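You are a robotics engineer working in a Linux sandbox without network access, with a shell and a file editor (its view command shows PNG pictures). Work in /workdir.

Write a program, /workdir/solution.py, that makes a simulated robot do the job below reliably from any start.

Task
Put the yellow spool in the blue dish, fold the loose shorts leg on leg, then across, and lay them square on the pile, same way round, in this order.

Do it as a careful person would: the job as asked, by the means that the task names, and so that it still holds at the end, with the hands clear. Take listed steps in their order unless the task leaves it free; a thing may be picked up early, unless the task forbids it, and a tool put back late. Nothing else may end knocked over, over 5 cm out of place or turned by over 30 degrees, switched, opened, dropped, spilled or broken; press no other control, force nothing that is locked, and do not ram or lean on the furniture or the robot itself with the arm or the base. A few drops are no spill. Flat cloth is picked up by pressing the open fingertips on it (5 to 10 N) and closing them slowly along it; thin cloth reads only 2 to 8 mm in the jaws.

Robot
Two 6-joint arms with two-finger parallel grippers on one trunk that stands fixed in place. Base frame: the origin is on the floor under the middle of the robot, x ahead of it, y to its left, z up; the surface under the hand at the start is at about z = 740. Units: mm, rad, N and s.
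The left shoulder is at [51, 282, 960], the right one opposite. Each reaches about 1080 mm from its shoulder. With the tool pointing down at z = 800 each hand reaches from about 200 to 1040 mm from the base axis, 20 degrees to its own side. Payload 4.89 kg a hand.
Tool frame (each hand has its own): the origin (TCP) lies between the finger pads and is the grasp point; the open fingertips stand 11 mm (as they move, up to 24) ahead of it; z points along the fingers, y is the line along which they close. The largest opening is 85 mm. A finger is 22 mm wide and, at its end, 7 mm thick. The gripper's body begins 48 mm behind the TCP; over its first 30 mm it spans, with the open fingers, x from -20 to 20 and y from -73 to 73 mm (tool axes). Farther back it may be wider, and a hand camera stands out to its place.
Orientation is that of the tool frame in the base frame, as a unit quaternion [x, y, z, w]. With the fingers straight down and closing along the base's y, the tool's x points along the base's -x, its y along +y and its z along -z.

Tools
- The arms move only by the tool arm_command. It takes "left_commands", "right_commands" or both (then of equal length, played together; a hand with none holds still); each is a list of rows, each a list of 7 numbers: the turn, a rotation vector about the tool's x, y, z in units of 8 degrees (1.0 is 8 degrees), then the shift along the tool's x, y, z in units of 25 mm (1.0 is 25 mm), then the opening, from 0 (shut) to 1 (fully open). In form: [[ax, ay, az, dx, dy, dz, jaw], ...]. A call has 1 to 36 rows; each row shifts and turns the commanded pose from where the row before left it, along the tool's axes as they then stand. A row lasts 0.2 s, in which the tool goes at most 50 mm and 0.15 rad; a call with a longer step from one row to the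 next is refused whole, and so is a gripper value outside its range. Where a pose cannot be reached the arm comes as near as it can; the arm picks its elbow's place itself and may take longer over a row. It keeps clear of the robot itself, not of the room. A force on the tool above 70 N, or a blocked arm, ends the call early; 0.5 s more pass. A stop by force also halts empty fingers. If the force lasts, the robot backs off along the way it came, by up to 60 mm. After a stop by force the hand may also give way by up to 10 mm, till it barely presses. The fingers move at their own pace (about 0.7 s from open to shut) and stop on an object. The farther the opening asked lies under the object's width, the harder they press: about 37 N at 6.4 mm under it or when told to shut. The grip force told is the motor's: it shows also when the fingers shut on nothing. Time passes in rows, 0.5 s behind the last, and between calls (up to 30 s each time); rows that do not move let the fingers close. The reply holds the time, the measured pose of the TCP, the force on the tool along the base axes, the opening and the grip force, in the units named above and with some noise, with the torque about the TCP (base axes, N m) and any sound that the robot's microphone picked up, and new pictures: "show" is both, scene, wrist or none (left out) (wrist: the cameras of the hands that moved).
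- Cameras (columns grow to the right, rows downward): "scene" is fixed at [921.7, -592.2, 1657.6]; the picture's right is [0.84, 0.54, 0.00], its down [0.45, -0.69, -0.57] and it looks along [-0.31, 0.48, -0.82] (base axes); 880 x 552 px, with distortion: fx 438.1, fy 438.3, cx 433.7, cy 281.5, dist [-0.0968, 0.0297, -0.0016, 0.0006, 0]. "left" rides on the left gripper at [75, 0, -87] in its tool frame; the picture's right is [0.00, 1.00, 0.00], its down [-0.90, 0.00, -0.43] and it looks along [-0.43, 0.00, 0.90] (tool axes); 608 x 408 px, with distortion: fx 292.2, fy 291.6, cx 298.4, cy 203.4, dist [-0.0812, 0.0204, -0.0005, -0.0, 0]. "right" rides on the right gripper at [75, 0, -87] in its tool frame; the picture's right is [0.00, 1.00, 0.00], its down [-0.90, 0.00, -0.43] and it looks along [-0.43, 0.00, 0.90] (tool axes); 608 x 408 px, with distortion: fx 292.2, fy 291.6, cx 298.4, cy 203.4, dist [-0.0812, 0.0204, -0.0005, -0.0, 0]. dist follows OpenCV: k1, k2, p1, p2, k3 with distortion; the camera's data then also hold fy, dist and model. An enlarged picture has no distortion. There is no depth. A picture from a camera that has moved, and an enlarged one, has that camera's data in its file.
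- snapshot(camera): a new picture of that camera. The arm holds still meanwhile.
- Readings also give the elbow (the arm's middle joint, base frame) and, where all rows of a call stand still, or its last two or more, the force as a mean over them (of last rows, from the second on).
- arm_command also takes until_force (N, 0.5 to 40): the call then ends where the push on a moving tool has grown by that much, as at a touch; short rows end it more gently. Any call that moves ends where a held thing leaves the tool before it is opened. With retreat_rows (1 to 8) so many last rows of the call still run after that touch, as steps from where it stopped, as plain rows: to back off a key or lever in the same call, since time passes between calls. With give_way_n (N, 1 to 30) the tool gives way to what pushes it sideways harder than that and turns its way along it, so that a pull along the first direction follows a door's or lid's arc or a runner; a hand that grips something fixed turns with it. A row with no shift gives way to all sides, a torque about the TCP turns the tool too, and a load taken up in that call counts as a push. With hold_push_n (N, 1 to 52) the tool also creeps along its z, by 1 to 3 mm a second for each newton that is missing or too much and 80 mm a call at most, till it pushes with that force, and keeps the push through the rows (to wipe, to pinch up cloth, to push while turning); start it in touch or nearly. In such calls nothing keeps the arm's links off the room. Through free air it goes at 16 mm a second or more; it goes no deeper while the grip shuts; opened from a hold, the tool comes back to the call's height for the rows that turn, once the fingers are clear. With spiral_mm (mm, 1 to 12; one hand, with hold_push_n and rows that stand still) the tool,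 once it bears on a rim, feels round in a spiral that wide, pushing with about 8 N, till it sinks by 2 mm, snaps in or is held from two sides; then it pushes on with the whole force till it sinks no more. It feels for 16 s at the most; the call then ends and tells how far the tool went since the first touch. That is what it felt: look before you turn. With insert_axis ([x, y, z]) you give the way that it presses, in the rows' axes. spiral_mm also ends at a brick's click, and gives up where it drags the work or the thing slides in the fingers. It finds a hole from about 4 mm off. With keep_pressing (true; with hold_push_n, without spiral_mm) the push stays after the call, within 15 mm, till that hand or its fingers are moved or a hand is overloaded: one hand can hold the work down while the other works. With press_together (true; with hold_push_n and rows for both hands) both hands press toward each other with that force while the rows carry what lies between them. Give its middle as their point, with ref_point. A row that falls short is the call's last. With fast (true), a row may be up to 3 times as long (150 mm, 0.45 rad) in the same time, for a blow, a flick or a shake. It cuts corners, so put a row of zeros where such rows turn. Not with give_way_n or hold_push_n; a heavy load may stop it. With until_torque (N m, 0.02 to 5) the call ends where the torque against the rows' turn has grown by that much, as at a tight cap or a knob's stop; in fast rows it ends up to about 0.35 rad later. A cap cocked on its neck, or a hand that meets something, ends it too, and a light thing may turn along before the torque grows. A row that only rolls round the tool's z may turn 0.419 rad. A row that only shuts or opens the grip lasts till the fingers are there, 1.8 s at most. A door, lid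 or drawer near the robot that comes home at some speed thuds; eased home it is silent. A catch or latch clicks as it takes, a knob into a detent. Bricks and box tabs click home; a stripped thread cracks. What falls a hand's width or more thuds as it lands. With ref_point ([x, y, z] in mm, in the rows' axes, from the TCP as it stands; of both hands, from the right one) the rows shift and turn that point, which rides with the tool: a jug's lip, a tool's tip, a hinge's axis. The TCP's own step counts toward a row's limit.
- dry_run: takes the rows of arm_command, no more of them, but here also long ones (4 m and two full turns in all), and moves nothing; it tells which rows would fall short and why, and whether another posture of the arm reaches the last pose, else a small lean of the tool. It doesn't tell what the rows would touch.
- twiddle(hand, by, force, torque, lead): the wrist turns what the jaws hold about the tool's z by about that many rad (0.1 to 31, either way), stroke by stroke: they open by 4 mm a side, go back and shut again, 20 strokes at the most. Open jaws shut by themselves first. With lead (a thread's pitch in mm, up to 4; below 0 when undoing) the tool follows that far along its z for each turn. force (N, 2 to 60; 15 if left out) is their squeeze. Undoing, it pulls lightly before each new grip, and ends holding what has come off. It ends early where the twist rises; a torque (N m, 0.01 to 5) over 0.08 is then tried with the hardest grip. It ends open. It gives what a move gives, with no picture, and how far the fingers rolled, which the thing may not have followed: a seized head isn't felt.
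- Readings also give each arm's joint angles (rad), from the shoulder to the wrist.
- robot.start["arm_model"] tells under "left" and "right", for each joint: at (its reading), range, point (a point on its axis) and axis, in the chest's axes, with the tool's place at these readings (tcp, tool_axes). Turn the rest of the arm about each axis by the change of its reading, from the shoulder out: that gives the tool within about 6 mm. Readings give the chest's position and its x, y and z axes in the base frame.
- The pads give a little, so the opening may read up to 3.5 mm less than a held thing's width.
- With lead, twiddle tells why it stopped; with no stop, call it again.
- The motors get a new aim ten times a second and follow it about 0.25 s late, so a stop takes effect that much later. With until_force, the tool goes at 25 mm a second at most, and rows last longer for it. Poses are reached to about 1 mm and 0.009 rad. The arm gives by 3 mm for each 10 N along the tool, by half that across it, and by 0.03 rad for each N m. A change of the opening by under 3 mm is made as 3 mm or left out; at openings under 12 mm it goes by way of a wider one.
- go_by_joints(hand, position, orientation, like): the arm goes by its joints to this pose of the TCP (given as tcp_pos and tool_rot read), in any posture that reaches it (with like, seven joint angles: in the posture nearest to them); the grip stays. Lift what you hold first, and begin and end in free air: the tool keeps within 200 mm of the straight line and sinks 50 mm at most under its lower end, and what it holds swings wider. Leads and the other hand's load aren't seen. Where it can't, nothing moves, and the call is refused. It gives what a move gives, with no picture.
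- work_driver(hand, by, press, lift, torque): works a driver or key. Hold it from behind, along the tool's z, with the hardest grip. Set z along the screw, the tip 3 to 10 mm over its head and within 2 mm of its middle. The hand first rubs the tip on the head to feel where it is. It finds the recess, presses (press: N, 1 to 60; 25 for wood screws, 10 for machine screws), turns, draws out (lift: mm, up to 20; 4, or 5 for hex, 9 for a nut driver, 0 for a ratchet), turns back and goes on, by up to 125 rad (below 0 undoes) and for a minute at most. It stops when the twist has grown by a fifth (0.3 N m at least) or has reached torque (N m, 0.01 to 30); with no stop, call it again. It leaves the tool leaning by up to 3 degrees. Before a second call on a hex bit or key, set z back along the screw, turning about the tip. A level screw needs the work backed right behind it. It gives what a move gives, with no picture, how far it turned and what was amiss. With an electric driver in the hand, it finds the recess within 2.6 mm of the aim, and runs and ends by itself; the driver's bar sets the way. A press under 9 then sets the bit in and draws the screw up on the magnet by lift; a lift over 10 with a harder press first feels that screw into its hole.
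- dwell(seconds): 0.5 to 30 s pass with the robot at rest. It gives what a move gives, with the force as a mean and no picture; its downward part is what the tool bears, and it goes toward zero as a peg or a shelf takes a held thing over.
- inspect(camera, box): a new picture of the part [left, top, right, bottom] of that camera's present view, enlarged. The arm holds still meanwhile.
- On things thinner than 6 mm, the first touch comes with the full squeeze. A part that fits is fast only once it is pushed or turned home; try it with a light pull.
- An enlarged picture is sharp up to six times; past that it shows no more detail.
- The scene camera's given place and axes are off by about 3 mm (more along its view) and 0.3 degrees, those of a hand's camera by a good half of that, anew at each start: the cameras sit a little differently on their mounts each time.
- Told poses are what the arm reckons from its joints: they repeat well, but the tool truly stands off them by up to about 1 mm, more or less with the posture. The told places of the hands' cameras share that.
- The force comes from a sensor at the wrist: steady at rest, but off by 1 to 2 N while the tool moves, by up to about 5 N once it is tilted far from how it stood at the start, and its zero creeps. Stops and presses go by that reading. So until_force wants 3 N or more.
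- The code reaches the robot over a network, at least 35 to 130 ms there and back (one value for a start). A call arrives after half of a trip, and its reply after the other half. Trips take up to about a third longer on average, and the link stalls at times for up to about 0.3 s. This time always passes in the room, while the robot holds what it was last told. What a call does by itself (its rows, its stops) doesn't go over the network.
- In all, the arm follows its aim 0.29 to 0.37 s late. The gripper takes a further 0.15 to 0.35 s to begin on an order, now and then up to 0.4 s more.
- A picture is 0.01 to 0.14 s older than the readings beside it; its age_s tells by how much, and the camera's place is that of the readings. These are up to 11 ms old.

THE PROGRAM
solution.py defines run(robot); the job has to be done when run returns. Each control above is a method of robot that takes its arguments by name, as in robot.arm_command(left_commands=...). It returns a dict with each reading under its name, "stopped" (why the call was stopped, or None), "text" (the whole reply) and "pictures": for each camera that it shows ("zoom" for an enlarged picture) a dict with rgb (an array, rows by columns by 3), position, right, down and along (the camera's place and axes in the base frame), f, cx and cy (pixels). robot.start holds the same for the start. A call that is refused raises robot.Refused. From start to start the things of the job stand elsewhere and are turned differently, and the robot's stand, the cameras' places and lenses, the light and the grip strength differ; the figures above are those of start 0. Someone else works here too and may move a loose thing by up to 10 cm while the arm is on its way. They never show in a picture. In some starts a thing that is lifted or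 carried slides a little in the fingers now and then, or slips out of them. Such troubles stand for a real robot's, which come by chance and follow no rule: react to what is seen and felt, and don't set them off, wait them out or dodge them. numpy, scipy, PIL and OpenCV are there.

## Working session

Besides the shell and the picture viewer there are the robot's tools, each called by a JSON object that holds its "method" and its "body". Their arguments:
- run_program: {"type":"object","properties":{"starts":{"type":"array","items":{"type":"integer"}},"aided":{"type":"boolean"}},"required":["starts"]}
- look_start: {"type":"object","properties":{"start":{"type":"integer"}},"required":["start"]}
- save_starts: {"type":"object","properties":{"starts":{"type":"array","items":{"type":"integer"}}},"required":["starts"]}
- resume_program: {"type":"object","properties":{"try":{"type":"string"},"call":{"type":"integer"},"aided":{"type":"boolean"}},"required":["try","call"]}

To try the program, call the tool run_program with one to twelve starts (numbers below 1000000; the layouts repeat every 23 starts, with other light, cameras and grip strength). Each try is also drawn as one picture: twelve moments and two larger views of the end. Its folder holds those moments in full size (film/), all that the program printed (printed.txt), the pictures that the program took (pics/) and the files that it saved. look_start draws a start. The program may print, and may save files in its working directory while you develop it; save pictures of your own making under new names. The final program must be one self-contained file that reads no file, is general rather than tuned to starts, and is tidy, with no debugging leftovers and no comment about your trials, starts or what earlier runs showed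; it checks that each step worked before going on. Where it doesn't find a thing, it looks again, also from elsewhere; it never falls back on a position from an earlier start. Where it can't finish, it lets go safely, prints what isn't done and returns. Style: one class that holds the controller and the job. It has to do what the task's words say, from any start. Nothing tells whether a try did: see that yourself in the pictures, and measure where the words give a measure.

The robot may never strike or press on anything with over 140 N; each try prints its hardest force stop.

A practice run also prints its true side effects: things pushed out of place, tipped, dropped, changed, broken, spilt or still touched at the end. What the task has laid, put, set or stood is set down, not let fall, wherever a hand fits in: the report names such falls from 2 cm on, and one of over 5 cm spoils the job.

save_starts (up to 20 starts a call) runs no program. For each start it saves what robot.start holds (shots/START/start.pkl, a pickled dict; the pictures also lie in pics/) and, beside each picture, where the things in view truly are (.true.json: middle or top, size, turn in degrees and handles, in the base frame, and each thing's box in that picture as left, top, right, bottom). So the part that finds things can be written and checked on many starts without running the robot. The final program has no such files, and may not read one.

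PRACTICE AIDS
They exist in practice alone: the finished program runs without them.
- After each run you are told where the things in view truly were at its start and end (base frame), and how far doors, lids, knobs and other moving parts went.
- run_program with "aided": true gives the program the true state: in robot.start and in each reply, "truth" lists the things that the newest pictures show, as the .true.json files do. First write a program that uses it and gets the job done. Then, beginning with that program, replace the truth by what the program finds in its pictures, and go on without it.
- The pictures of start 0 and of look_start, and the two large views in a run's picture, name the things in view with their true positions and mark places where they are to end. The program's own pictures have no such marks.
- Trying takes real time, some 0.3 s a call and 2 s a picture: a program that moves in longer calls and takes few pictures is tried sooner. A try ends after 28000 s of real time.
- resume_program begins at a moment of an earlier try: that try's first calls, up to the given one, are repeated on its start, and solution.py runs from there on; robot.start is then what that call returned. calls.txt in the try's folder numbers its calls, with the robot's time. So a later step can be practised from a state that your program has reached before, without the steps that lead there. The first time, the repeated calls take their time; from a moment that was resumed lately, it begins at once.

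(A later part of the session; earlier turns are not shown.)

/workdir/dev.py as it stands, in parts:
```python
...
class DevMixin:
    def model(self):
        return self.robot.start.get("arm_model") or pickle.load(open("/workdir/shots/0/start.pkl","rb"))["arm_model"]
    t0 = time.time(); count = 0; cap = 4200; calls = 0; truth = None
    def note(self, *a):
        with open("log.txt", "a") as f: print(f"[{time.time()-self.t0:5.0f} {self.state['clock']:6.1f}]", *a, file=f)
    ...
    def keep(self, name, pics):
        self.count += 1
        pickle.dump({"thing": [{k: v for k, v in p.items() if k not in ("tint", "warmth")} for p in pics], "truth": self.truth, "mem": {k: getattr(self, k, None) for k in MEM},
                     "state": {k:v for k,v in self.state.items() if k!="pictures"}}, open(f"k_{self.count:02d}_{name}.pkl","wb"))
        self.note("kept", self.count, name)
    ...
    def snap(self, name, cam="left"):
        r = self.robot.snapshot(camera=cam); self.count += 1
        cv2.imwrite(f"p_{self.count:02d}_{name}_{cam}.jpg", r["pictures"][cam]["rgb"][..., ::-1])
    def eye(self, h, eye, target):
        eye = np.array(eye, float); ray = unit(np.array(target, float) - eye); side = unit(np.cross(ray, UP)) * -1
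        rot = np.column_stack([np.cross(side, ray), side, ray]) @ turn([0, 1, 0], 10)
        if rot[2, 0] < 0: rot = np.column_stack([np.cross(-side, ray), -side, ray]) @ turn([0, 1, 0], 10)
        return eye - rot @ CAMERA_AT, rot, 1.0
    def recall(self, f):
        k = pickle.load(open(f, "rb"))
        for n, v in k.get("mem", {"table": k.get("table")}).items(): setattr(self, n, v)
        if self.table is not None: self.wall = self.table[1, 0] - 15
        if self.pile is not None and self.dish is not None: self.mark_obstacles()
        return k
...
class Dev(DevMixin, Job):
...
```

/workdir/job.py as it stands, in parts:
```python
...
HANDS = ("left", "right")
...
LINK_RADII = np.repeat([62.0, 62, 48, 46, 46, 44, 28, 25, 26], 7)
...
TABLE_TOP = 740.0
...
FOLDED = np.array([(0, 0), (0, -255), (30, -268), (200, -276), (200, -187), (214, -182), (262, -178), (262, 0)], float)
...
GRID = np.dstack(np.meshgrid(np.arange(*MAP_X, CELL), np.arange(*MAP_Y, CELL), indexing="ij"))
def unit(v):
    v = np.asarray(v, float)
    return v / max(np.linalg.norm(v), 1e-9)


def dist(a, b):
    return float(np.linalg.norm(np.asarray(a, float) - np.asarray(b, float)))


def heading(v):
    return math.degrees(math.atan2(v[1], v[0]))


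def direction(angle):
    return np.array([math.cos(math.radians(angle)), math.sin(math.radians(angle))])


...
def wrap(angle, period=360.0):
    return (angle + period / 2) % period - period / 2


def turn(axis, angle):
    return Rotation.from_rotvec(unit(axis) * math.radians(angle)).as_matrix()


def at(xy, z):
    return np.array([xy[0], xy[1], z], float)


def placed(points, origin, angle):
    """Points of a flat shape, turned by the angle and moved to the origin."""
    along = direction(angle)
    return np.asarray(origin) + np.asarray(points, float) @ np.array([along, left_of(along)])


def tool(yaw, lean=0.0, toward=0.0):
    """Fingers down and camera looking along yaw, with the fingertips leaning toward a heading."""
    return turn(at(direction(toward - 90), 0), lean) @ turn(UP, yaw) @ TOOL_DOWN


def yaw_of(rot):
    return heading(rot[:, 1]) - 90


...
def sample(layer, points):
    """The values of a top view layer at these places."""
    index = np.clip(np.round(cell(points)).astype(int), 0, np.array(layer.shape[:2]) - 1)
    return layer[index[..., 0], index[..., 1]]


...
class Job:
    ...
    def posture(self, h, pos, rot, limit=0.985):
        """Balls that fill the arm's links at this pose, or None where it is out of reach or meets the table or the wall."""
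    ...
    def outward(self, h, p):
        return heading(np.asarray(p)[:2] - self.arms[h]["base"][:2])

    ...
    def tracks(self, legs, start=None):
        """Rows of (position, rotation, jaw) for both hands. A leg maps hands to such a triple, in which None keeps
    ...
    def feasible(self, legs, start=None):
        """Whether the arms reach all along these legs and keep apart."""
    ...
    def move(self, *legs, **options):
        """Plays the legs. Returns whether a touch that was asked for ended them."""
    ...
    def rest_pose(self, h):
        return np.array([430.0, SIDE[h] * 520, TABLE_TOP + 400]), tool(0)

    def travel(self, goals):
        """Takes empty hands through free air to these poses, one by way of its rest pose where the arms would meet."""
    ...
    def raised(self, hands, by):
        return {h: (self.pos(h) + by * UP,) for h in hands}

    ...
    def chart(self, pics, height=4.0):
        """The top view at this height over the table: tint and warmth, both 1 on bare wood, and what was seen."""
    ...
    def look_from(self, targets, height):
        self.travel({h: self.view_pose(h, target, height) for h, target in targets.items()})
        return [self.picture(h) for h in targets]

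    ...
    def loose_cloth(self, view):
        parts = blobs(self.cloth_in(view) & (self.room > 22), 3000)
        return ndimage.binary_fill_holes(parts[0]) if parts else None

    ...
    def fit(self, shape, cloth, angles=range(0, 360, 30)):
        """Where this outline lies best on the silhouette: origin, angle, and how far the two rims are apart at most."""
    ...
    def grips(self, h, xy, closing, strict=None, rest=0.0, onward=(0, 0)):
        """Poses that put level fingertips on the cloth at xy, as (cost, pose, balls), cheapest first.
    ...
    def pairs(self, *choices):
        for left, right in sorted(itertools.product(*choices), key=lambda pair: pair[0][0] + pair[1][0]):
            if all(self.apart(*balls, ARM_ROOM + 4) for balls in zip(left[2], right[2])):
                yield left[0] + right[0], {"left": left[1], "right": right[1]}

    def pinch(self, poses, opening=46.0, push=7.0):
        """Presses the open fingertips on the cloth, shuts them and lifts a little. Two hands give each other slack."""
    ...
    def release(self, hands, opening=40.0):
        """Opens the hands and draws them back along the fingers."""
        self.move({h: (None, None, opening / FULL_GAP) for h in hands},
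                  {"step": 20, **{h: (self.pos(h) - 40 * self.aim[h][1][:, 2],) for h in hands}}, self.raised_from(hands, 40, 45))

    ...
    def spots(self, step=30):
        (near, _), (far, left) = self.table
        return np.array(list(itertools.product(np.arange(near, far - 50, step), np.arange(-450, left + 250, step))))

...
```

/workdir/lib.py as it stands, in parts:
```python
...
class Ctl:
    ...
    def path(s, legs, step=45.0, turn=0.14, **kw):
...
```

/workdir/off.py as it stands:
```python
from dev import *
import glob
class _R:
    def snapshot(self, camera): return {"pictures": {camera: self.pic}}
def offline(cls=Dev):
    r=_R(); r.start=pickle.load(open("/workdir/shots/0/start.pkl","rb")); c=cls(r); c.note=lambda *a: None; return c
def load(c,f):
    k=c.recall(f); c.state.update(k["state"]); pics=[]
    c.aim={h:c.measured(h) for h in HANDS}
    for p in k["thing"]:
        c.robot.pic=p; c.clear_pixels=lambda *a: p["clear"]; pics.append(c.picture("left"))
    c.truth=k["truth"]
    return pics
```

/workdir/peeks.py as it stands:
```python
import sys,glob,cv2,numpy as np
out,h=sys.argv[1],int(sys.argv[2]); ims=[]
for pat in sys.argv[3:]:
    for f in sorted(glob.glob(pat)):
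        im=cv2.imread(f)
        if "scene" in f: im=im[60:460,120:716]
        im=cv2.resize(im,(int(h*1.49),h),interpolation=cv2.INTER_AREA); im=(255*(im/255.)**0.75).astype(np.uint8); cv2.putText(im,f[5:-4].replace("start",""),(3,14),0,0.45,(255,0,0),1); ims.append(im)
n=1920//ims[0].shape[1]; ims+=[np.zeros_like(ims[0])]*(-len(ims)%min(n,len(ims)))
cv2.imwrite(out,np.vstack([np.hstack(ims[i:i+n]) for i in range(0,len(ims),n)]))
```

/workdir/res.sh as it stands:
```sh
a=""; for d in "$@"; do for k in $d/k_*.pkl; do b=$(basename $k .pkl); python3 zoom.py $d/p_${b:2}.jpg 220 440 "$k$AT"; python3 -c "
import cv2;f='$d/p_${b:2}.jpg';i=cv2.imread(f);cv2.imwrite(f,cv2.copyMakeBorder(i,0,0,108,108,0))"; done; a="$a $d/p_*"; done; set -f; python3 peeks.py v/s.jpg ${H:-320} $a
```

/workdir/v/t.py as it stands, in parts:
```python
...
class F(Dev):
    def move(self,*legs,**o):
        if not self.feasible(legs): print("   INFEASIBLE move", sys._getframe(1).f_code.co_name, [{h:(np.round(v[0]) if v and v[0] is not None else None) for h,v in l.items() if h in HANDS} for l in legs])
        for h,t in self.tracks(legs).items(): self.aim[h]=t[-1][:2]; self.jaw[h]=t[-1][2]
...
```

View /workdir/v/s.jpg

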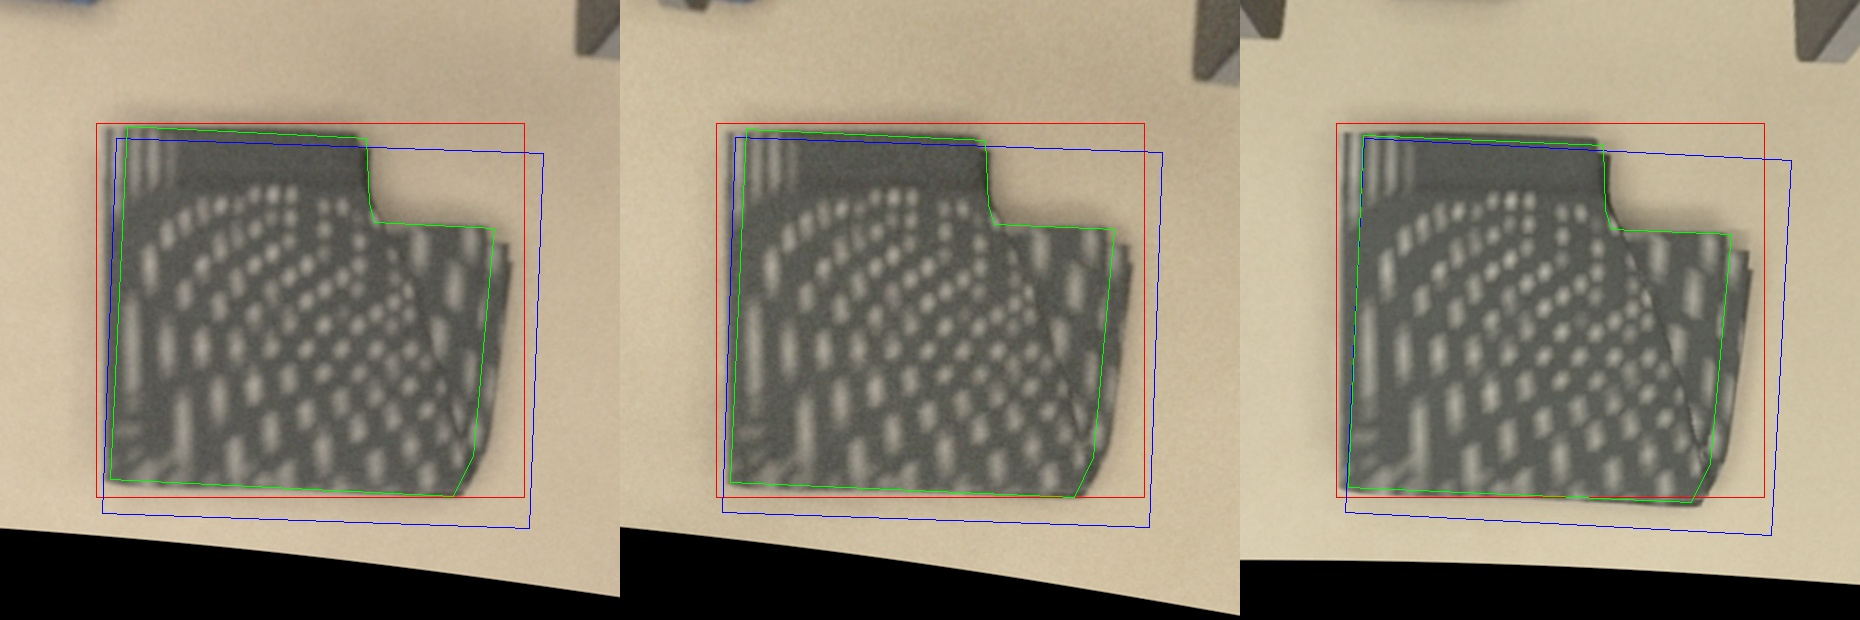

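```bash
cd /workdir && cat > solution.py <<'E'
import sys, os, glob
sys.path.insert(0, "/workdir")
from off import *
def run(robot):
    j = Dev(robot)
    q = open("/workdir/queue.txt").read().strip().split("\n"); open("/workdir/queue.txt", "w").write("\n".join(q[1:])); V = eval(q[0]); j.note(V)
    n = int(os.getcwd().split("start")[-1].split("_")[0])
    f = f"/workdir/runs/010_start{n}/k_34_look.pkl"
    c = offline(); pics = load(c, f); cloth = c.loose_cloth(c.chart(pics)); o, a, _ = c.fit(FOLDED, cloth); j.recall(f)
    h = "right"; O, A = j.target; mid = V.get("mid", -128)
    def take(spot, a):
        _, (p, rot), _ = [g for g in j.grips(h, spot, a, rest=8) if abs(wrap(yaw_of(g[1][1]) + 90)) < 45][0]
        j.pinch({h: (p, rot)}, V.get("open", 75))
    def go(xy, z, trail, lean=0, step=30):
        return {h: (at(xy, TABLE_TOP + z), tool(wrap(trail, 180) - 90, lean, trail)), "step": step}
    def lay(goal, trail, top, name):
        d = direction(trail)
        j.move(go(goal + 300 * d, top + 300, trail), {"rows": 3}); j.snap(name + "hung")
        j.move(go(goal + 275 * d, top + 250, trail), go(goal + 130 * d, top + 140, trail, 15)); j.snap(name + "mid")
        j.move(go(goal + 40 * d, top + 90, trail, 25), go(goal + 5 * d, top + 48, trail, 30), go(goal, top + 35, trail, 30)); j.snap(name + "end")
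        j.release([h], j.gap(h) + 25)
    spot = placed((14, mid), o, a)
    j.travel({"left": j.eye("left", (800, 420, 1100), (600, -50, 830))})
    take(spot, a)
    j.move(go(spot + 60 * direction(a), 170, a), go(spot + 100 * direction(a), 320, a))
    lay(np.array([760.0, 0]), 180, 0, "a")
    j.shorts_at = np.array([640.0, 0]); pics = j.look_from({"right": j.shorts_at}, 450); j.keep("flipped", pics)
    cloth = j.loose_cloth(j.chart(pics)); o, a, m = j.fit(FOLDED * (1, -1), cloth, range(160, 201, 10)); j.note("fit", o, a, m)
    line = placed([(u, -mid) for u in np.arange(-60, 100, 1.0)], o, a); spot = line[sample(cloth, line)][0] + 22 * direction(a)
    j.travel({"left": j.eye("left", (560, 130, 1100), (*placed((180, -130), O, A), 830))})
    take(spot, a)
    j.move(go(spot + 60 * direction(a), 170, a), go(spot + 100 * direction(a), 340, a))
    lay(placed((5, mid), O, A), A, 32, "b")
    pics = j.look_from({"right": GRID[j.pile].mean(0)}, 450); j.shorts_at = GRID[j.pile].mean(0); j.keep("laid", pics)
E
echo "dict()" > queue.txt
```

```text
(no output)
```

{"method": "resume_program", "body": {"try": "010_start1", "call": 107, "aided": true}}

```text
start 1: the program crashed; ended at 224 s after 13 calls; force stops 0; side effects: suit shorts is still touched; picture: runs/018_start1/film.png
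truly, at the start (base frame, mm): yellow spool middle [432.0, -47.0, 758.0], turned 99.0 degrees; fold dish top [698.0, -320.0, 744.0], turned -90.0 degrees; loose pinstripe shorts middle [459.0, 385.0, 776.0], its own corners (two of the hem, then the upper outer ends) [[408.0, 389.0, 741.0], [432.0, 273.0, 741.0], [543.0, 279.0, 744.0], [541.0, 429.0, 742.0]], the middle of its top edge [491.0, 313.0, 741.0], 17% lying open; blue dish middle [698.0, -320.0, 751.0], turned -90.0 degrees
truly, at the end (base frame, mm): yellow spool middle [698.0, -317.0, 762.0], turned 90.0 degrees; fold dish top [698.0, -320.0, 744.0], turned -90.0 degrees; loose pinstripe shorts middle [637.0, 6.0, 762.0], its own corners (two of the hem, then the upper outer ends) [[515.0, -4.0, 766.0], [518.0, -53.0, 762.0], [589.0, -52.0, 743.0], [661.0, -22.0, 743.0]], the middle of its top edge [583.0, 138.0, 746.0], 17% lying open; blue dish middle [698.0, -320.0, 751.0], turned -90.0 degrees
Traceback (most recent call last):
  File "solution.py", line 26, in run
    lay(np.array([760.0, 0]), 180, 0, "a")
    ~~~^^^^^^^^^^^^^^^^^^^^^^^^^^^^^^^^^^^
  File "solution.py", line 21, in lay
    j.release([h], j.gap(h) + 25)
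    ~~~~~~~~~^^^^^^^^^^^^^^^^^^^^
  File "/workdir/job.py", line 688, in release
    self.move({h: (None, None, opening / FULL_GAP) for h in hands},
    ~~~~~~~~~^^^^^^^^^^^^^^^^^^^^^^^^^^^^^^^^^^^^^^^^^^^^^^^^^^^^^^
  File "/workdir/job.py", line 337, in move
    raise RuntimeError(stopped or "a hand fell short")
RuntimeError: a hand fell short
```

```bash
cd /workdir; cat runs/018_start1/log.txt | cut -c1-300; python3 peeks.py v/s.jpg 420 'runs/018_start1/p_*'
```

```text
[    5  197.7] {}
[   13  201.5]  cmd 12  L[777, 366, 1000] g85.1 F[-2.5, -4.9, 4.2] miss 2  
[   18  205.0]  cmd 11  R[530, -1, 843] g75.1 F[0.3, -0.5, 0.5] miss 1  
[   25  206.3]  cmd 3  R[530, -1, 773] g75.1 F[-0.4, 0.0, -0.9] miss 1  
[   89  211.0]  cmd 8 {'hold_push_n': 7.0} R[532, 0, 774] g10.4 F[1.4, -1.2, 9.0] miss 3  
[  107  212.1]  cmd 2  R[530, -1, 800] g6.3 F[1.4, -0.3, -1.3] miss 5  
[  150  214.9]  cmd 11  R[630, 0, 1055] g6.3 F[-0.3, 0.3, -2.3] miss 5  
[  179  217.4]  cmd 9  R[460, 0, 1036] g6.3 F[-0.1, -0.3, -2.7] miss 4  
[  218  220.0]  cmd 9  R[628, 0, 875] g5.9 F[-0.1, -0.4, -0.8] miss 5  
[  252  222.1]  cmd 7  R[749, -1, 787] g5.9 F[-0.2, 0.3, 0.0] miss 17  
[  274  223.8]  cmd 4  R[749, -1, 790] g31.1 F[0.9, -0.3, -1.3] miss 80  
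```

View /workdir/v/s.jpg

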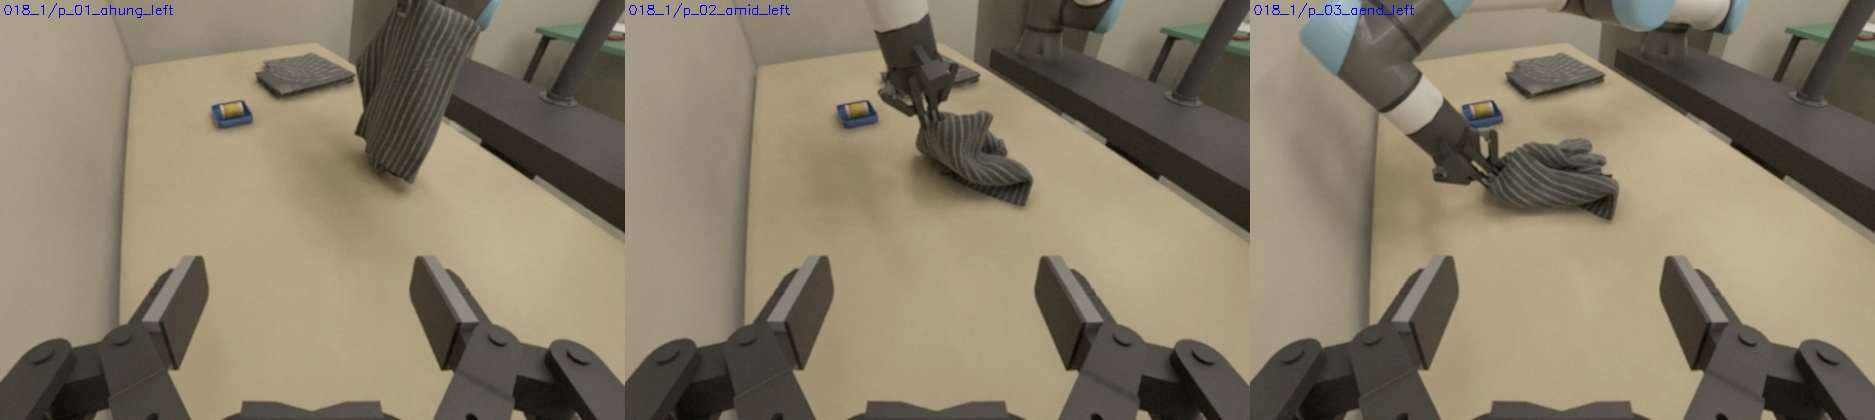

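```bash
cd /workdir && cat > solution.py <<'E'
import sys, os, glob
sys.path.insert(0, "/workdir")
from off import *
def run(robot):
    j = Dev(robot)
    q = open("/workdir/queue.txt").read().strip().split("\n"); open("/workdir/queue.txt", "w").write("\n".join(q[1:])); V = eval(q[0]); j.note(V)
    n = int(os.getcwd().split("start")[-1].split("_")[0])
    f = f"/workdir/runs/010_start{n}/k_34_look.pkl"
    c = offline(); pics = load(c, f); cloth = c.loose_cloth(c.chart(pics)); o, a, _ = c.fit(FOLDED, cloth); j.recall(f)
    h = "right"; O, A = j.target; A += 2; U = V.get("u", 125); H = V.get("H", 90)
    line = placed([(U, v) for v in np.arange(-340, 0, 1.0)], o, a); edge = line[sample(cloth, line)][0]
    spot = edge + V.get("inset", 14) * direction(a + 90)
    _, (p, rot), _ = [g for g in j.grips(h, spot, a + 90, rest=3) if abs(wrap(yaw_of(g[1][1]))) < 45][0]
    j.travel({"left": j.eye("left", (960, 60, 1080), (580, -330, 770))})
    j.pinch({h: (p, rot)}, V.get("open", 50)); j.snap("pinched")
    def go(xy, z, trail, lean=0, step=30):
        return {h: (at(xy, TABLE_TOP + z), tool(trail - 90, lean, trail)), "step": step}
    def path(w):
        G, T, out = spot, spot + 210 * direction(a + 90), []
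        for goal in (placed((U + w, 130), O, A), placed((U, -100), O, A), placed((U, -235), O, A)):
            for Q in np.linspace(G, goal, 7)[1:]:
                T = Q + 210 * unit(T - Q); out.append((Q, heading(T - Q)))
            G = goal
        return out
    w = min(np.arange(-200, 200, 5), key=lambda w: abs(path(w)[-1][1] - A - 90)); P = path(w); j.note("w", w, P[-1])
    legs = [go(Q, H + (32 if i > 7 else 15 if i > 5 else 0), t) for i, (Q, t) in enumerate(P)]
    j.move(*legs[:6]); j.snap("lane"); j.move(*legs[6:12]); j.snap("step"); j.move(*legs[12:]); j.snap("on")
    j.move(go(placed((U, -275), O, A), 32 + 28, A + 90, 20)); j.snap("down")
    j.move({"rows": 3, h: (j.pos(h) + 12 * at(direction(A - 90), 0), None, 36 / 85)}, {"rows": 2}, {"step": 12, h: (j.pos(h) + 45 * at(direction(A - 90), 0),)}); j.move(j.raised([h], 70))
    pics = j.look_from({"right": GRID[j.pile].mean(0)}, 450); j.shorts_at = GRID[j.pile].mean(0); j.keep("laid", pics)
E
echo "dict()" > queue.txt
```

```text
(no output)
```

{"method": "resume_program", "body": {"try": "010_start0", "call": 107, "aided": true}}

```text
start 0: the program crashed; ended at 200 s after 1 calls; force stops 0; side effects: none; picture: runs/019_start0/film.png
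truly, at the start (base frame, mm): yellow spool middle [540.0, -40.0, 758.0], turned -140.0 degrees; fold dish top [848.0, -370.0, 744.0], turned -90.0 degrees; loose pinstripe shorts middle [645.0, 306.0, 776.0], its own corners (two of the hem, then the upper outer ends) [[594.0, 303.0, 741.0], [634.0, 191.0, 741.0], [743.0, 212.0, 744.0], [721.0, 361.0, 742.0]], the middle of its top edge [686.0, 239.0, 741.0], 17% lying open
truly, at the end (base frame, mm): yellow spool middle [850.0, -367.0, 762.0], turned 90.0 degrees; fold dish top [848.0, -370.0, 744.0], turned -90.0 degrees; loose pinstripe shorts middle [637.0, 5.0, 751.0], its own corners (two of the hem, then the upper outer ends) [[706.0, -155.0, 746.0], [662.0, -127.0, 746.0], [784.0, -32.0, 779.0], [800.0, -15.0, 750.0]], the middle of its top edge [784.0, 132.0, 761.0], 30% lying open; blue dish middle [848.0, -370.0, 751.0], turned -90.0 degrees
Traceback (most recent call last):
  File "solution.py", line 14, in run
    j.travel({"left": j.eye("left", (960, 60, 1080), (580, -330, 770))})
    ~~~~~~~~^^^^^^^^^^^^^^^^^^^^^^^^^^^^^^^^^^^^^^^^^^^^^^^^^^^^^^^^^^^^
  File "/workdir/job.py", line 351, in travel
    self.move(*next((legs for legs in ways if self.feasible(legs)), [rests, goals]))
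    ~~~~~~~~~^^^^^^^^^^^^^^^^^^^^^^^^^^^^^^^^^^^^^^^^^^^^^^^^^^^^^^^^^^^^^^^^^^^^^^^
  File "/workdir/job.py", line 337, in move
    raise RuntimeError(stopped or "a hand fell short")
RuntimeError: a hand fell short
```

```bash
cd /workdir; d=$(ls -d runs/* | tail -1); cat $d/log.txt | cut -c1-300; AT=@587,-610,780 H=420 bash res.sh $d
```

```text
[    6  196.4] {}
[   13  200.3]  cmd 16  L[754, 189, 1031] g85.3 F[0.3, -0.9, -0.8] miss 243  Traceback (most recent call last):
  File "/workdir/zoom.py", line 5, in <module>
    f,*ctr=f.split("@"); pics=load(c,glob.glob(f)[0]); mid=np.array([float(x) for x in ctr[0].split(",")]) if ctr else np.r_[c.shorts_at,746]
                                     ~~~~~~~~~~~~^^^
IndexError: list index out of range
[ WARN:0@0.008] global loadsave.cpp:275 findDecoder imread_('runs/019_start0/p_*.jpg'): can't open/read file: check file path/integrity
Traceback (most recent call last):
  File "<string>", line 2, in <module>
    import cv2;f='runs/019_start0/p_*.jpg';i=cv2.imread(f);cv2.imwrite(f,cv2.copyMakeBorder(i,0,0,108,108,0))
                                                           ~~~~~~~~~~~^^^^^^^^^^^^^^^^^^^^^^^^^^^^^^^^^^^^^^^
cv2.error: OpenCV(4.12.0) /io/opencv/modules/imgcodecs/src/loadsave.cpp:1146: error: (-215:Assertion failed) !_img.empty() in function 'imwrite'

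Traceback (most recent call last):
  File "/workdir/peeks.py", line 8, in <module>
    n=1920//ims[0].shape[1]; ims+=[np.zeros_like(ims[0])]*(-len(ims)%min(n,len(ims)))
            ~~~^^^
IndexError: list index out of range
```

View /workdir/v/s.jpg

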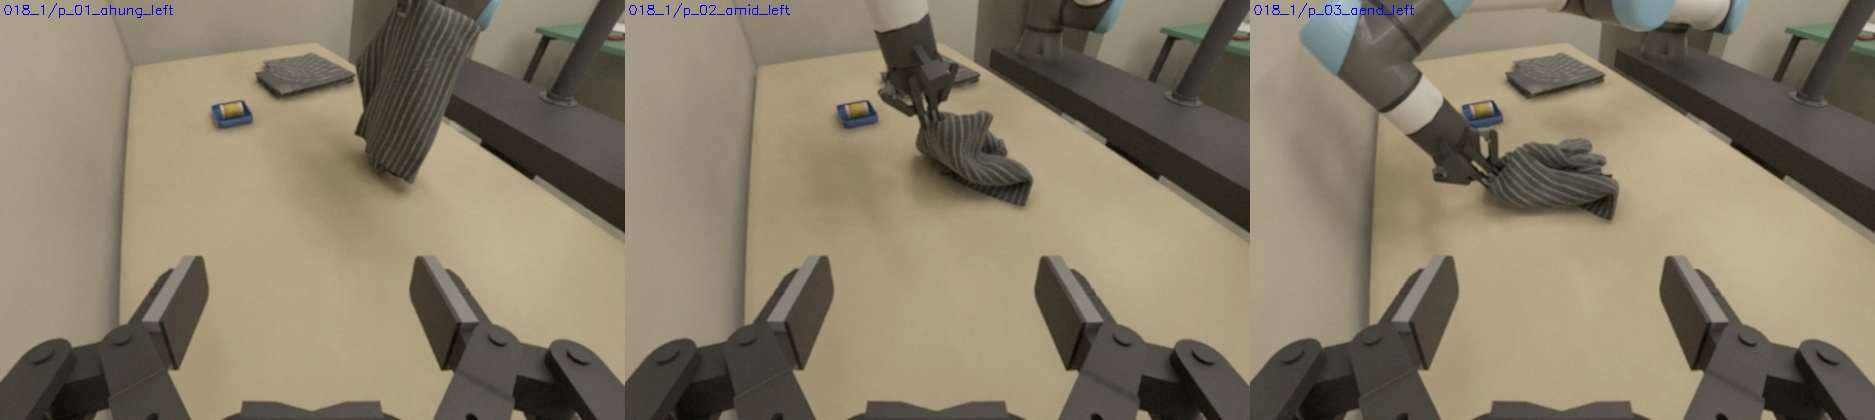

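```bash
cd /workdir && sed -i 's/j.eye("left", (960, 60, 1080), (580, -330, 770))/j.eye("left", (640, 200, 1100), (580, -330, 770))/' solution.py && sed -i 's/j.snap(\("[a-z]*"\))/(j.snap(\1), j.snap(\1, "scene"))/g' solution.py && echo "dict()" > queue.txt
```

```text
(no output)
```

{"method": "resume_program", "body": {"try": "010_start0", "call": 107, "aided": true}}

```text
start 0: the program ran to its end; ended at 225 s after 23 calls; force stops 0; side effects: none; picture: runs/020_start0/film.png
truly, at the start (base frame, mm): yellow spool middle [540.0, -40.0, 758.0], turned -140.0 degrees; fold dish top [848.0, -370.0, 744.0], turned -90.0 degrees; loose pinstripe shorts middle [645.0, 306.0, 776.0], its own corners (two of the hem, then the upper outer ends) [[594.0, 303.0, 741.0], [634.0, 191.0, 741.0], [743.0, 212.0, 744.0], [721.0, 361.0, 742.0]], the middle of its top edge [686.0, 239.0, 741.0], 17% lying open
truly, at the end (base frame, mm): yellow spool middle [850.0, -367.0, 762.0], turned 90.0 degrees; fold dish top [848.0, -370.0, 744.0], turned -90.0 degrees; loose pinstripe shorts middle [579.0, -542.0, 778.0], its own corners (two of the hem, then the upper outer ends) [[652.0, -764.0, 770.0], [615.0, -727.0, 776.0], [727.0, -437.0, 796.0], [717.0, -417.0, 757.0]], the middle of its top edge [609.0, -323.0, 760.0], 32% lying open; folded pinstripe shorts middle [587.0, -610.0, 764.0], turned -84.0 degrees; folded pinstripe shorts middle [571.0, -621.0, 748.0], turned -86.0 degrees
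```

```bash
cd /workdir; d=$(ls -d runs/* | tail -1); cat $d/log.txt | cut -c1-300; sed -i 's/if "scene" in f: im=im\[60:460,120:716\]/if "scene" in f: im=im[200:552,90:615]/' peeks.py; AT=@587,-610,780 H=320 bash res.sh $d
```

```text
[    6  196.4] {}
[   12  200.3]  cmd 13  L[633, 147, 996] g85.3 F[3.0, -1.9, -0.7] miss 3  
[   15  202.2]  cmd 6  R[646, -146, 840] g50.4 F[-0.2, 0.3, 0.9] miss 2  
[   22  203.6]  cmd 3  R[646, -146, 770] g50.4 F[0.4, -0.8, 0.6] miss 2  
[   74  208.1]  cmd 8 {'hold_push_n': 7.0} R[647, -144, 771] g7.5 F[-0.6, 1.1, 9.4] miss 3  
[   86  209.2]  cmd 2  R[646, -145, 797] g5.7 F[0.3, 0.9, 0.0] miss 4  
[   94  209.2] w -75 (array([ 592.7, -697.9]), 95.39776817009827)
[  134  212.5]  cmd 12  R[484, -342, 826] g5.7 F[0.5, 0.3, 0.0] miss 4  
[  182  215.8]  cmd 12  R[578, -564, 859] g5.7 F[0.0, 1.6, -0.7] miss 4  
[  220  217.8]  cmd 6  R[590, -698, 859] g5.7 F[-0.7, 0.8, -0.4] miss 4  
[  249  219.3]  cmd 3  R[594, -738, 800] g6.5 F[-0.3, 2.2, 7.1] miss 2  
[  283  221.8]  cmd 8  R[598, -783, 798] g35.9 F[0.5, 1.1, 1.9] miss 3  
[  293  222.9]  cmd 2  R[597, -783, 867] g35.9 F[-0.2, -0.3, 0.3] miss 4  
[  296  225.0]  cmd 7  R[636, -598, 1089] g85.3 F[0.3, -0.3, -0.2] miss 3  
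[  298  225.0] kept 11 laid
```

View /workdir/v/s.jpg

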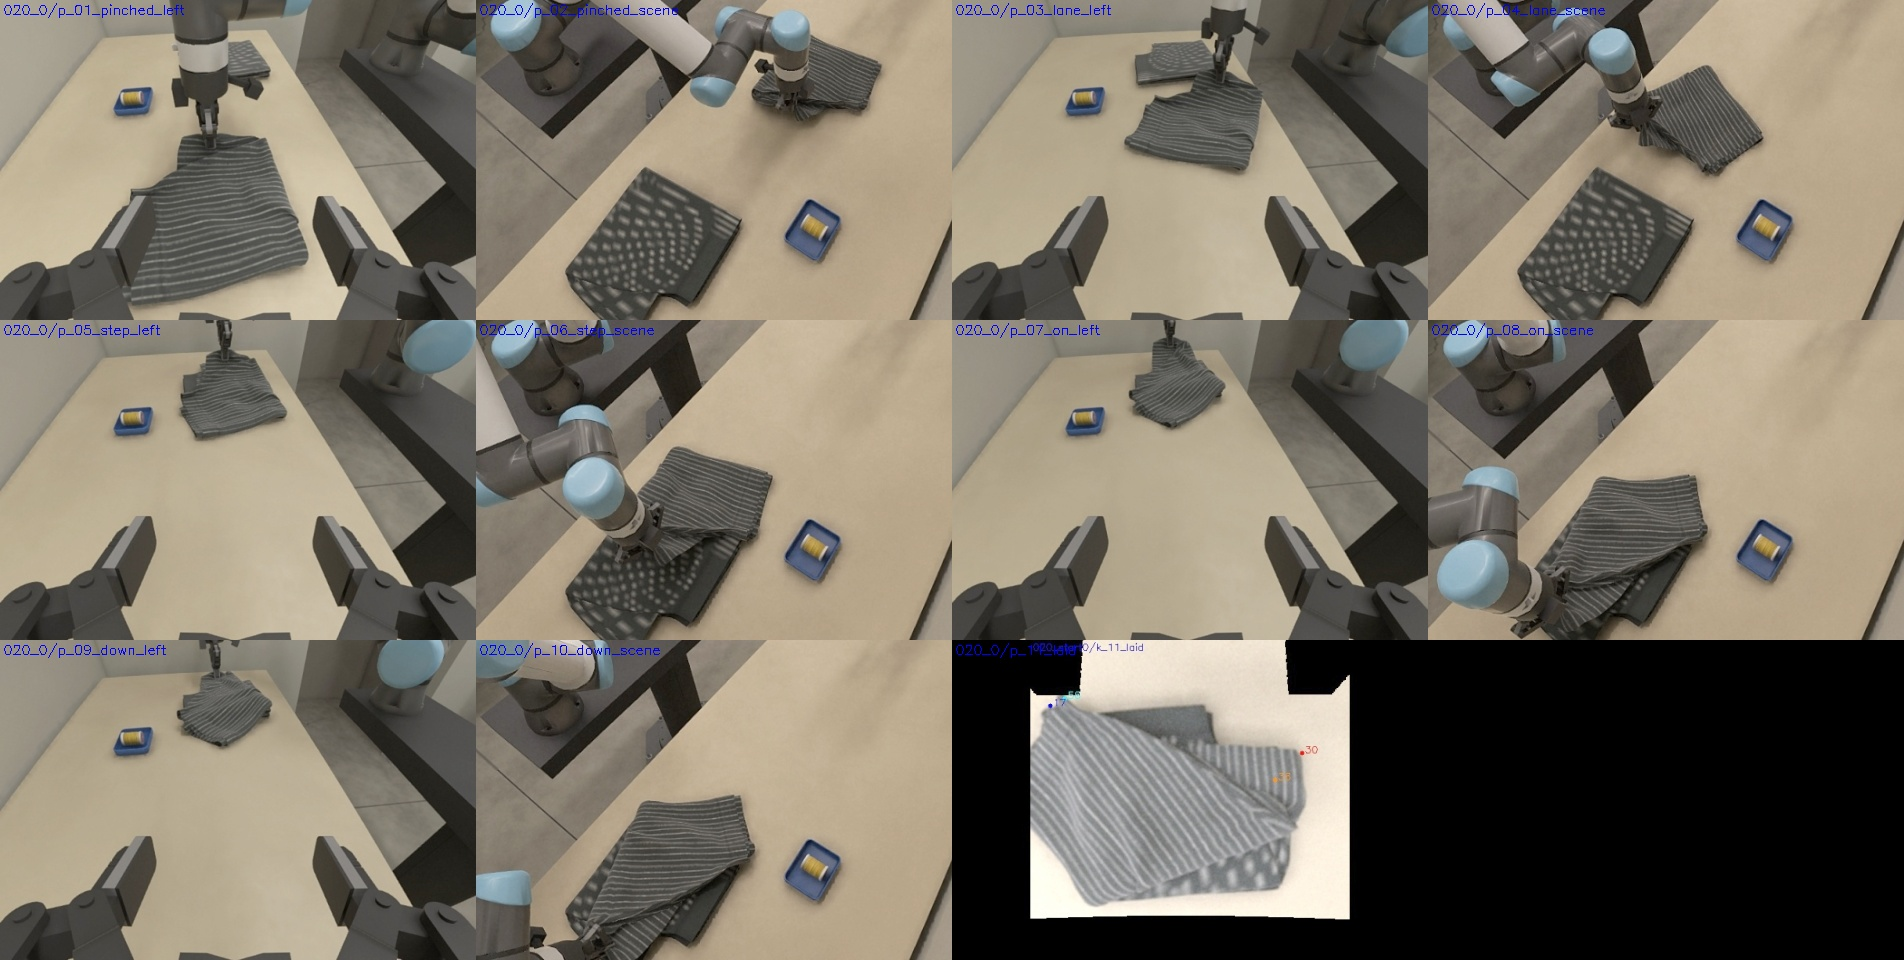

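```bash
cd /workdir && cat >> dev.py <<'E'
    def leaned(self, h, p, rot, limit=0.985):
        for lean in range(0, 90, 4):
            new = turn(at(direction(self.outward(h, p) - 90), 0), lean) @ rot
            if self.posture(h, p, new, limit) is not None:
                return p, new
        return None
    def slant_legs(self, yaws, ends, A, phi, top, back=25, lead=0.0):
        e = direction(A + phi); first = placed((262, 0), ends["origin"], A) @ e
        def pose(c, lift=0.0):
            leg = {"step": 30}
            for h in HANDS:
                hang = max(c - ends[h] @ e, 0.0); free = min(1.0, hang / 120)
                p = at(ends[h] + e * hang * (1 - lead * min(1, (first - c) / 120) if c < first else 1), TABLE_TOP + top + 33 * (1 - free) + hang + lift + 5 * free)
                rot = turn(at(direction(A - 90), 0), back * (1 - free)) @ tool(yaws[h] + phi * free, phi * free, A + phi * free - 90)
                leg[h] = self.leaned(h, p, rot)
            return leg
        last = min(ends[h] @ e for h in HANDS)
        return [pose(first, 45), {"rows": 3}], [pose(c) for c in np.linspace(first, last, 7)]
E
cat > solution.py <<'E'
import sys, os, glob
sys.path.insert(0, "/workdir")
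from off import *
def run(robot):
    j = Dev(robot)
    q = open("/workdir/queue.txt").read().strip().split("\n"); open("/workdir/queue.txt", "w").write("\n".join(q[1:])); V = eval(q[0]); j.note(V)
    n = int(os.getcwd().split("start")[-1].split("_")[0])
    f = f"/workdir/runs/010_start{n}/k_34_look.pkl"
    c = offline(); pics = load(c, f); cloth = c.loose_cloth(c.chart(pics)); o, a, _ = c.fit(FOLDED, cloth); j.recall(f)
    O, A = j.target; A += 2; vs = {"left": V.get("vl", -22), "right": V.get("vr", -232)}; spots = {}
    for h in HANDS:
        line = placed([(u, vs[h]) for u in np.arange(-60, 100, 1.0)], o, a); spots[h] = line[sample(cloth, line)][0] + V.get("inset", 26) * direction(a)
    ends = {h: placed((V.get("u", 5), vs[h]), O, A) for h in HANDS}; ends["origin"] = O
    for _, poses in j.pairs(*(j.grips(h, spots[h], a, rest=8) for h in HANDS)):
        yaws = {h: yaw_of(poses[h][1]) + A - a for h in HANDS}
        up, down = j.slant_legs(yaws, ends, A, V["phi"], 32, V.get("back", 25), V.get("lead", 0))
        lift = [{"step": 40, **{h: (at(spots[h] + u * direction(a), TABLE_TOP + z), poses[h][1]) for h in HANDS}} for u, z in ((60, 150), (130, 350))]
        if j.feasible(lift + up + down, poses): break
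    else: raise RuntimeError("infeasible")
    j.note({h: (yaw_of(poses[h][1]), math.degrees(math.acos(-poses[h][1][2, 2])), math.degrees(math.acos(-down[-1][h][1][2, 2]))) for h in HANDS})
    j.pinch(poses, V.get("open", 75))
    j.move(*lift); j.snap("hung", "scene"); j.move(*up); j.snap("tilted", "scene"); j.snap("tilted", "right"); j.move(*down[:3]); j.snap("a", "scene"); j.move(*down[3:5]); j.snap("b", "scene"); j.move(*down[5:]); j.snap("c", "scene")
    j.release(HANDS, max(map(j.gap, HANDS)) + 25); j.travel({"left": j.rest_pose("left")})
    pics = j.look_from({"right": GRID[j.pile].mean(0)}, 450); j.shorts_at = GRID[j.pile].mean(0); j.keep("laid", pics)
E
cat > v/dry.py <<'E'
import sys,os; sys.path.insert(0,"/workdir")
from off import *
import dev, off
class F(Dev):
    def move(self,*legs,**o):
        if not self.feasible(legs): print("   INFEASIBLE move", sys._getframe(1).f_code.co_name,sys._getframe(1).f_lineno, [{h:(np.round(v[0]) if v and v[0] is not None else None) for h,v in l.items() if h in HANDS} for l in legs])
        for h,t in self.tracks(legs).items(): self.aim[h]=t[-1][:2]; self.jaw[h]=t[-1][2]
    def expect_cloth(self,h): pass
    show=keep=peek=snap=lambda *a,**k: None
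    def note(self,*a): print(*a)
    def gap(self,h): return 10
    def picture(self,h): return None
r=off._R(); r.start=pickle.load(open("/workdir/shots/0/start.pkl","rb")); q=open("/workdir/queue.txt").read()
g={}; exec(open("/workdir/solution.py").read().replace("Dev(robot)","F(robot)").replace('os.getcwd()',repr("start"+sys.argv[1])),g); g["F"]=F
try:
    for _ in q.strip().split("\n"): g["run"](r)
finally: open("/workdir/queue.txt","w").write(q)
E
printf "dict(phi=30)\n" > queue.txt; python3 v/dry.py 0
```

```text
{'phi': 30}Traceback (most recent call last):
  File "/workdir/v/dry.py", line 16, in <module>
    for _ in q.strip().split("\n"): g["run"](r)
                                    ~~~~~~~~^^^
  File "<string>", line 19, in run
RuntimeError: infeasible
```

```bash
cd /workdir && cat > v/dbg.py <<'E'
import sys,os; sys.path.insert(0,"/workdir")
from off import *
c=offline(); pics=load(c,"/workdir/runs/010_start0/k_34_look.pkl"); j=c
print(c.arms["left"]["base"],c.arms["right"]["base"],c.target)
for z in (805,900,1050):
  print(z,[(l,max([r for r in range(600,1200,5) if c.posture("left",at(c.arms["left"]["base"][:2]+r*direction(-65),z),tool(-65,l,-65),0.985) is not None],default=0)) for l in range(0,91,10)])
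O,A=c.target; A+=2; vs={"left":-22,"right":-232}
ends = {h: placed((5, vs[h]), O, A) for h in HANDS}; ends["origin"] = O
for yl in (-90,90):
  for yr in (-90,90):
    up,down=j.slant_legs({"left":yl+A,"right":yr+A},ends,A,30,32)
    print(yl,yr)
    for l in up[:1]+down:
        b=[None if l[h] is None else j.posture(h,*l[h]) for h in HANDS]
        print("  ",[None if l[h] is None else (np.round(l[h][0]),round(math.degrees(math.acos(-l[h][1][2,2])))) for h in HANDS], None if any(x is None for x in b) else round((np.linalg.norm(b[0][:,None]-b[1],axis=2)-LINK_RADII[:,None]-LINK_RADII).min()))
E
python3 v/dbg.py
```

```text
[ 59.9 420.1 960.1] [  59.9 -419.9  960.1] (array([ 446.6, -475.4]), 3.270792708334355)
805 [(0, 910), (10, 950), (20, 990), (30, 1020), (40, 1045), (50, 1060), (60, 1065), (70, 0), (80, 0), (90, 0)]
900 [(0, 890), (10, 935), (20, 980), (30, 1015), (40, 1045), (50, 1060), (60, 1070), (70, 1070), (80, 1060), (90, 0)]
1050 [(0, 840), (10, 890), (20, 940), (30, 980), (40, 1015), (50, 1045), (60, 1065), (70, 1070), (80, 1070), (90, 1055)]
-90 -90
   [(array([ 644., -362., 1056.]), 30), (array([ 749., -510., 1161.]), 30)] 40
   [(array([ 644., -362., 1011.]), 30), (array([ 749., -510., 1116.]), 30)] 40
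   [(array([ 598., -395.,  954.]), 30), (array([ 703., -543., 1059.]), 30)] 29
   [(array([ 552., -427.,  898.]), 30), (array([ 657., -576., 1003.]), 30)] 17
   [(array([ 506., -460.,  854.]), 22), (array([ 611., -608.,  946.]), 30)] -42
   [(array([ 460., -492.,  811.]), 33), (array([ 565., -641.,  892.]), 29)] -36
   [(array([ 454., -497.,  805.]), 36), (array([ 519., -673.,  848.]), 21)] -7
   [(array([ 454., -497.,  805.]), 36), (array([ 473., -706.,  805.]), 25)] -7
-90 90
   [(array([ 644., -362., 1056.]), 30), (array([ 749., -510., 1161.]), 30)] 40
   [(array([ 644., -362., 1011.]), 30), (array([ 749., -510., 1116.]), 30)] 40
   [(array([ 598., -395.,  954.]), 30), (array([ 703., -543., 1059.]), 30)] 29
   [(array([ 552., -427.,  898.]), 30), (array([ 657., -576., 1003.]), 30)] 17
   [(array([ 506., -460.,  854.]), 22), (array([ 611., -608.,  946.]), 30)] -42
   [(array([ 460., -492.,  811.]), 33), (array([ 565., -641.,  892.]), 29)] -36
   [(array([ 454., -497.,  805.]), 36), (array([ 519., -673.,  848.]), 21)] -7
   [(array([ 454., -497.,  805.]), 36), (array([ 473., -706.,  805.]), 25)] -7
90 -90
   [None, (array([ 749., -510., 1161.]), 30)] None
   [None, (array([ 749., -510., 1116.]), 30)] None
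   [None, (array([ 703., -543., 1059.]), 30)] None
   [None, (array([ 657., -576., 1003.]), 30)] None
   [None, (array([ 611., -608.,  946.]), 30)] None
   [(array([ 460., -492.,  811.]), 33), (array([ 565., -641.,  892.]), 29)] -36
   [(array([ 454., -497.,  805.]), 36), (array([ 519., -673.,  848.]), 21)] -7
   [(array([ 454., -497.,  805.]), 36), (array([ 473., -706.,  805.]), 25)] -7
90 90
   [None, (array([ 749., -510., 1161.]), 30)] None
   [None, (array([ 749., -510., 1116.]), 30)] None
   [None, (array([ 703., -543., 1059.]), 30)] None
   [None, (array([ 657., -576., 1003.]), 30)] None
   [None, (array([ 611., -608.,  946.]), 30)] None
   [(array([ 460., -492.,  811.]), 33), (array([ 565., -641.,  892.]), 29)] -36
   [(array([ 454., -497.,  805.]), 36), (array([ 519., -673.,  848.]), 21)] -7
   [(array([ 454., -497.,  805.]), 36), (array([ 473., -706.,  805.]), 25)] -7
```

```bash
cd /workdir && python3 - <<'E'
s=open("dev.py").read()
s=s.replace("def slant_legs(self, yaws, ends, A, phi, top, back=25, lead=0.0):","def slant_legs(self, yaws, ends, A, phi, top, back=25, lead=0.0, side=0.0, rback=None):")
s=s.replace("rot = turn(at(direction(A - 90), 0), back * (1 - free)) @ tool(yaws[h] + phi * free, phi * free, A + phi * free - 90)",
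"rot = turn(at(direction(A - 90), 0), (back if h == 'left' or rback is None else rback) * (1 - free)) @ tool(yaws[h] + phi * free, phi * free if h == 'left' else side, A + phi * free - 90)")
open("dev.py","w").write(s)
E
cat > v/dbg.py <<'E'
import sys,os; sys.path.insert(0,"/workdir")
from off import *
c=offline(); j=c; L=json.load(open("/workdir/v/layouts.json")); c.wall=2000
for n,l in L.items():
  A=l["angle"]; O=placed((4,13),l["origin"],A); vs={"left":-20,"right":-245}
  ends = {h: placed((5, vs[h]), O, A) for h in HANDS}; ends["origin"] = O; res=None
  for phi in range(0,61,5):
    best=[]
    for back,rback,side,yr in itertools.product((25,0),(25,0,-20),(0,-20,-35,15),(-90,90)):
      up,down=j.slant_legs({"left":-90+A,"right":yr+A},ends,A,phi,32,back,0,side,rback); cl=[]
      for leg in up[:1]+down:
        b=[None if leg[h] is None else j.posture(h,*leg[h]) for h in HANDS]
        cl.append(-999 if any(x is None for x in b) else round((np.linalg.norm(b[0][:,None]-b[1],axis=2)-LINK_RADII[:,None]-LINK_RADII).min()))
        if cl[-1]==-999: break
      best.append((min(cl),back,rback,side,yr,cl))
    if max(best)[0]>-999: res=phi,sorted(best)[::-1][:2]; break
  print(n,round(dist(ends["left"],c.arms["left"]["base"][:2])),res)
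E
python3 v/dbg.py
```

```text
0 994 (10, [(76, 0, -20, 0, 90, [175, 175, 175, 175, 142, 121, 86, 76]), (76, 0, -20, 0, -90, [142, 142, 142, 138, 125, 119, 86, 76])])
1 882 (0, [(-13, 0, 0, -35, 90, [159, 157, 132, 102, 72, 39, 23, -13]), (-17, 0, 25, -20, 90, [159, 159, 132, 104, 73, 39, 26, -17])])
2 1087 None
3 868 (0, [(-14, 0, 0, -35, 90, [159, 159, 135, 105, 73, 43, 23, -14]), (-17, 0, 25, -20, 90, [164, 162, 139, 107, 75, 44, 22, -17])])
4 991 (5, [(156, 0, 25, -20, 90, [175, 175, 175, 175, 175, 175, 175, 156]), (156, 0, 0, -20, 90, [175, 175, 175, 175, 175, 175, 167, 156])])
5 940 (0, [(66, 0, 25, -35, 90, [175, 175, 175, 166, 141, 115, 109, 66]), (59, 0, 25, -35, -90, [175, 175, 175, 166, 141, 115, 88, 59])])
6 998 (20, [(54, 0, -20, 0, 90, [175, 175, 175, 175, 135, 87, 56, 54]), (54, 0, -20, 0, -90, [162, 162, 151, 139, 127, 87, 56, 54])])
7 1089 None
8 946 (5, [(140, 0, 25, -20, 90, [175, 175, 175, 175, 175, 175, 162, 140]), (140, 0, 25, -35, -90, [175, 175, 175, 175, 175, 173, 160, 140])])
9 892 (0, [(164, 0, 25, -35, 90, [175, 175, 175, 175, 175, 175, 172, 164]), (147, 0, 25, -35, -90, [175, 175, 175, 175, 165, 160, 151, 147])])
10 1101 None
11 1020 (45, [(125, 0, 25, -20, 90, [175, 175, 173, 156, 134, 125, 143, 138]), (125, 0, 25, -35, 90, [175, 175, 173, 156, 134, 125, 140, 139])])
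12 843 (0, [(-6, 0, 25, -35, 90, [161, 161, 134, 105, 75, 46, 21, -6]), (-9, 0, 25, -20, -90, [153, 148, 134, 105, 75, 43, 14, -9])])
13 868 (0, [(113, 0, 25, -35, 90, [175, 175, 175, 175, 175, 157, 131, 113]), (105, 0, 25, -35, -90, [175, 175, 172, 167, 156, 144, 131, 105])])
14 1009 (30, [(132, 0, -20, 0, 90, [175, 175, 175, 175, 159, 133, 137, 132]), (128, 0, -20, -20, 90, [175, 175, 175, 175, 167, 136, 130, 128])])
15 948 (10, [(42, 0, 25, -20, 90, [175, 175, 160, 129, 92, 52, 60, 42]), (26, 0, 25, -35, 90, [175, 175, 159, 129, 93, 55, 30, 26])])
16 777 (0, [(173, 0, 25, -35, 90, [175, 175, 175, 175, 173, 173, 173, 173]), (173, 0, 0, -35, 90, [175, 175, 175, 175, 173, 173, 173, 173])])
17 1048 (50, [(126, 0, 25, 0, 90, [175, 175, 173, 156, 127, 126, 139, 173]), (126, 0, 25, -20, 90, [175, 175, 173, 156, 127, 126, 139, 175])])
18 915 (0, [(-39, 0, 25, -35, 90, [137, 136, 113, 83, 55, 32, -4, -39]), (-40, 0, 25, 15, -90, [79, 71, 56, 39, 21, 14, -9, -40])])
19 976 (20, [(94, 0, -20, 0, 90, [175, 175, 175, 175, 145, 113, 95, 94]), (94, 0, -20, 0, -90, [162, 161, 145, 133, 121, 111, 95, 94])])
20 810 (0, [(173, 0, 25, -35, 90, [175, 175, 175, 175, 175, 173, 173, 173]), (173, 0, 0, -35, 90, [175, 175, 175, 175, 175, 173, 173, 173])])
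21 848 (0, [(20, 0, 0, -35, 90, [175, 175, 158, 131, 101, 72, 41, 20]), (17, 0, 25, -35, 90, [175, 175, 158, 131, 101, 73, 51, 17])])
22 1094 None
```

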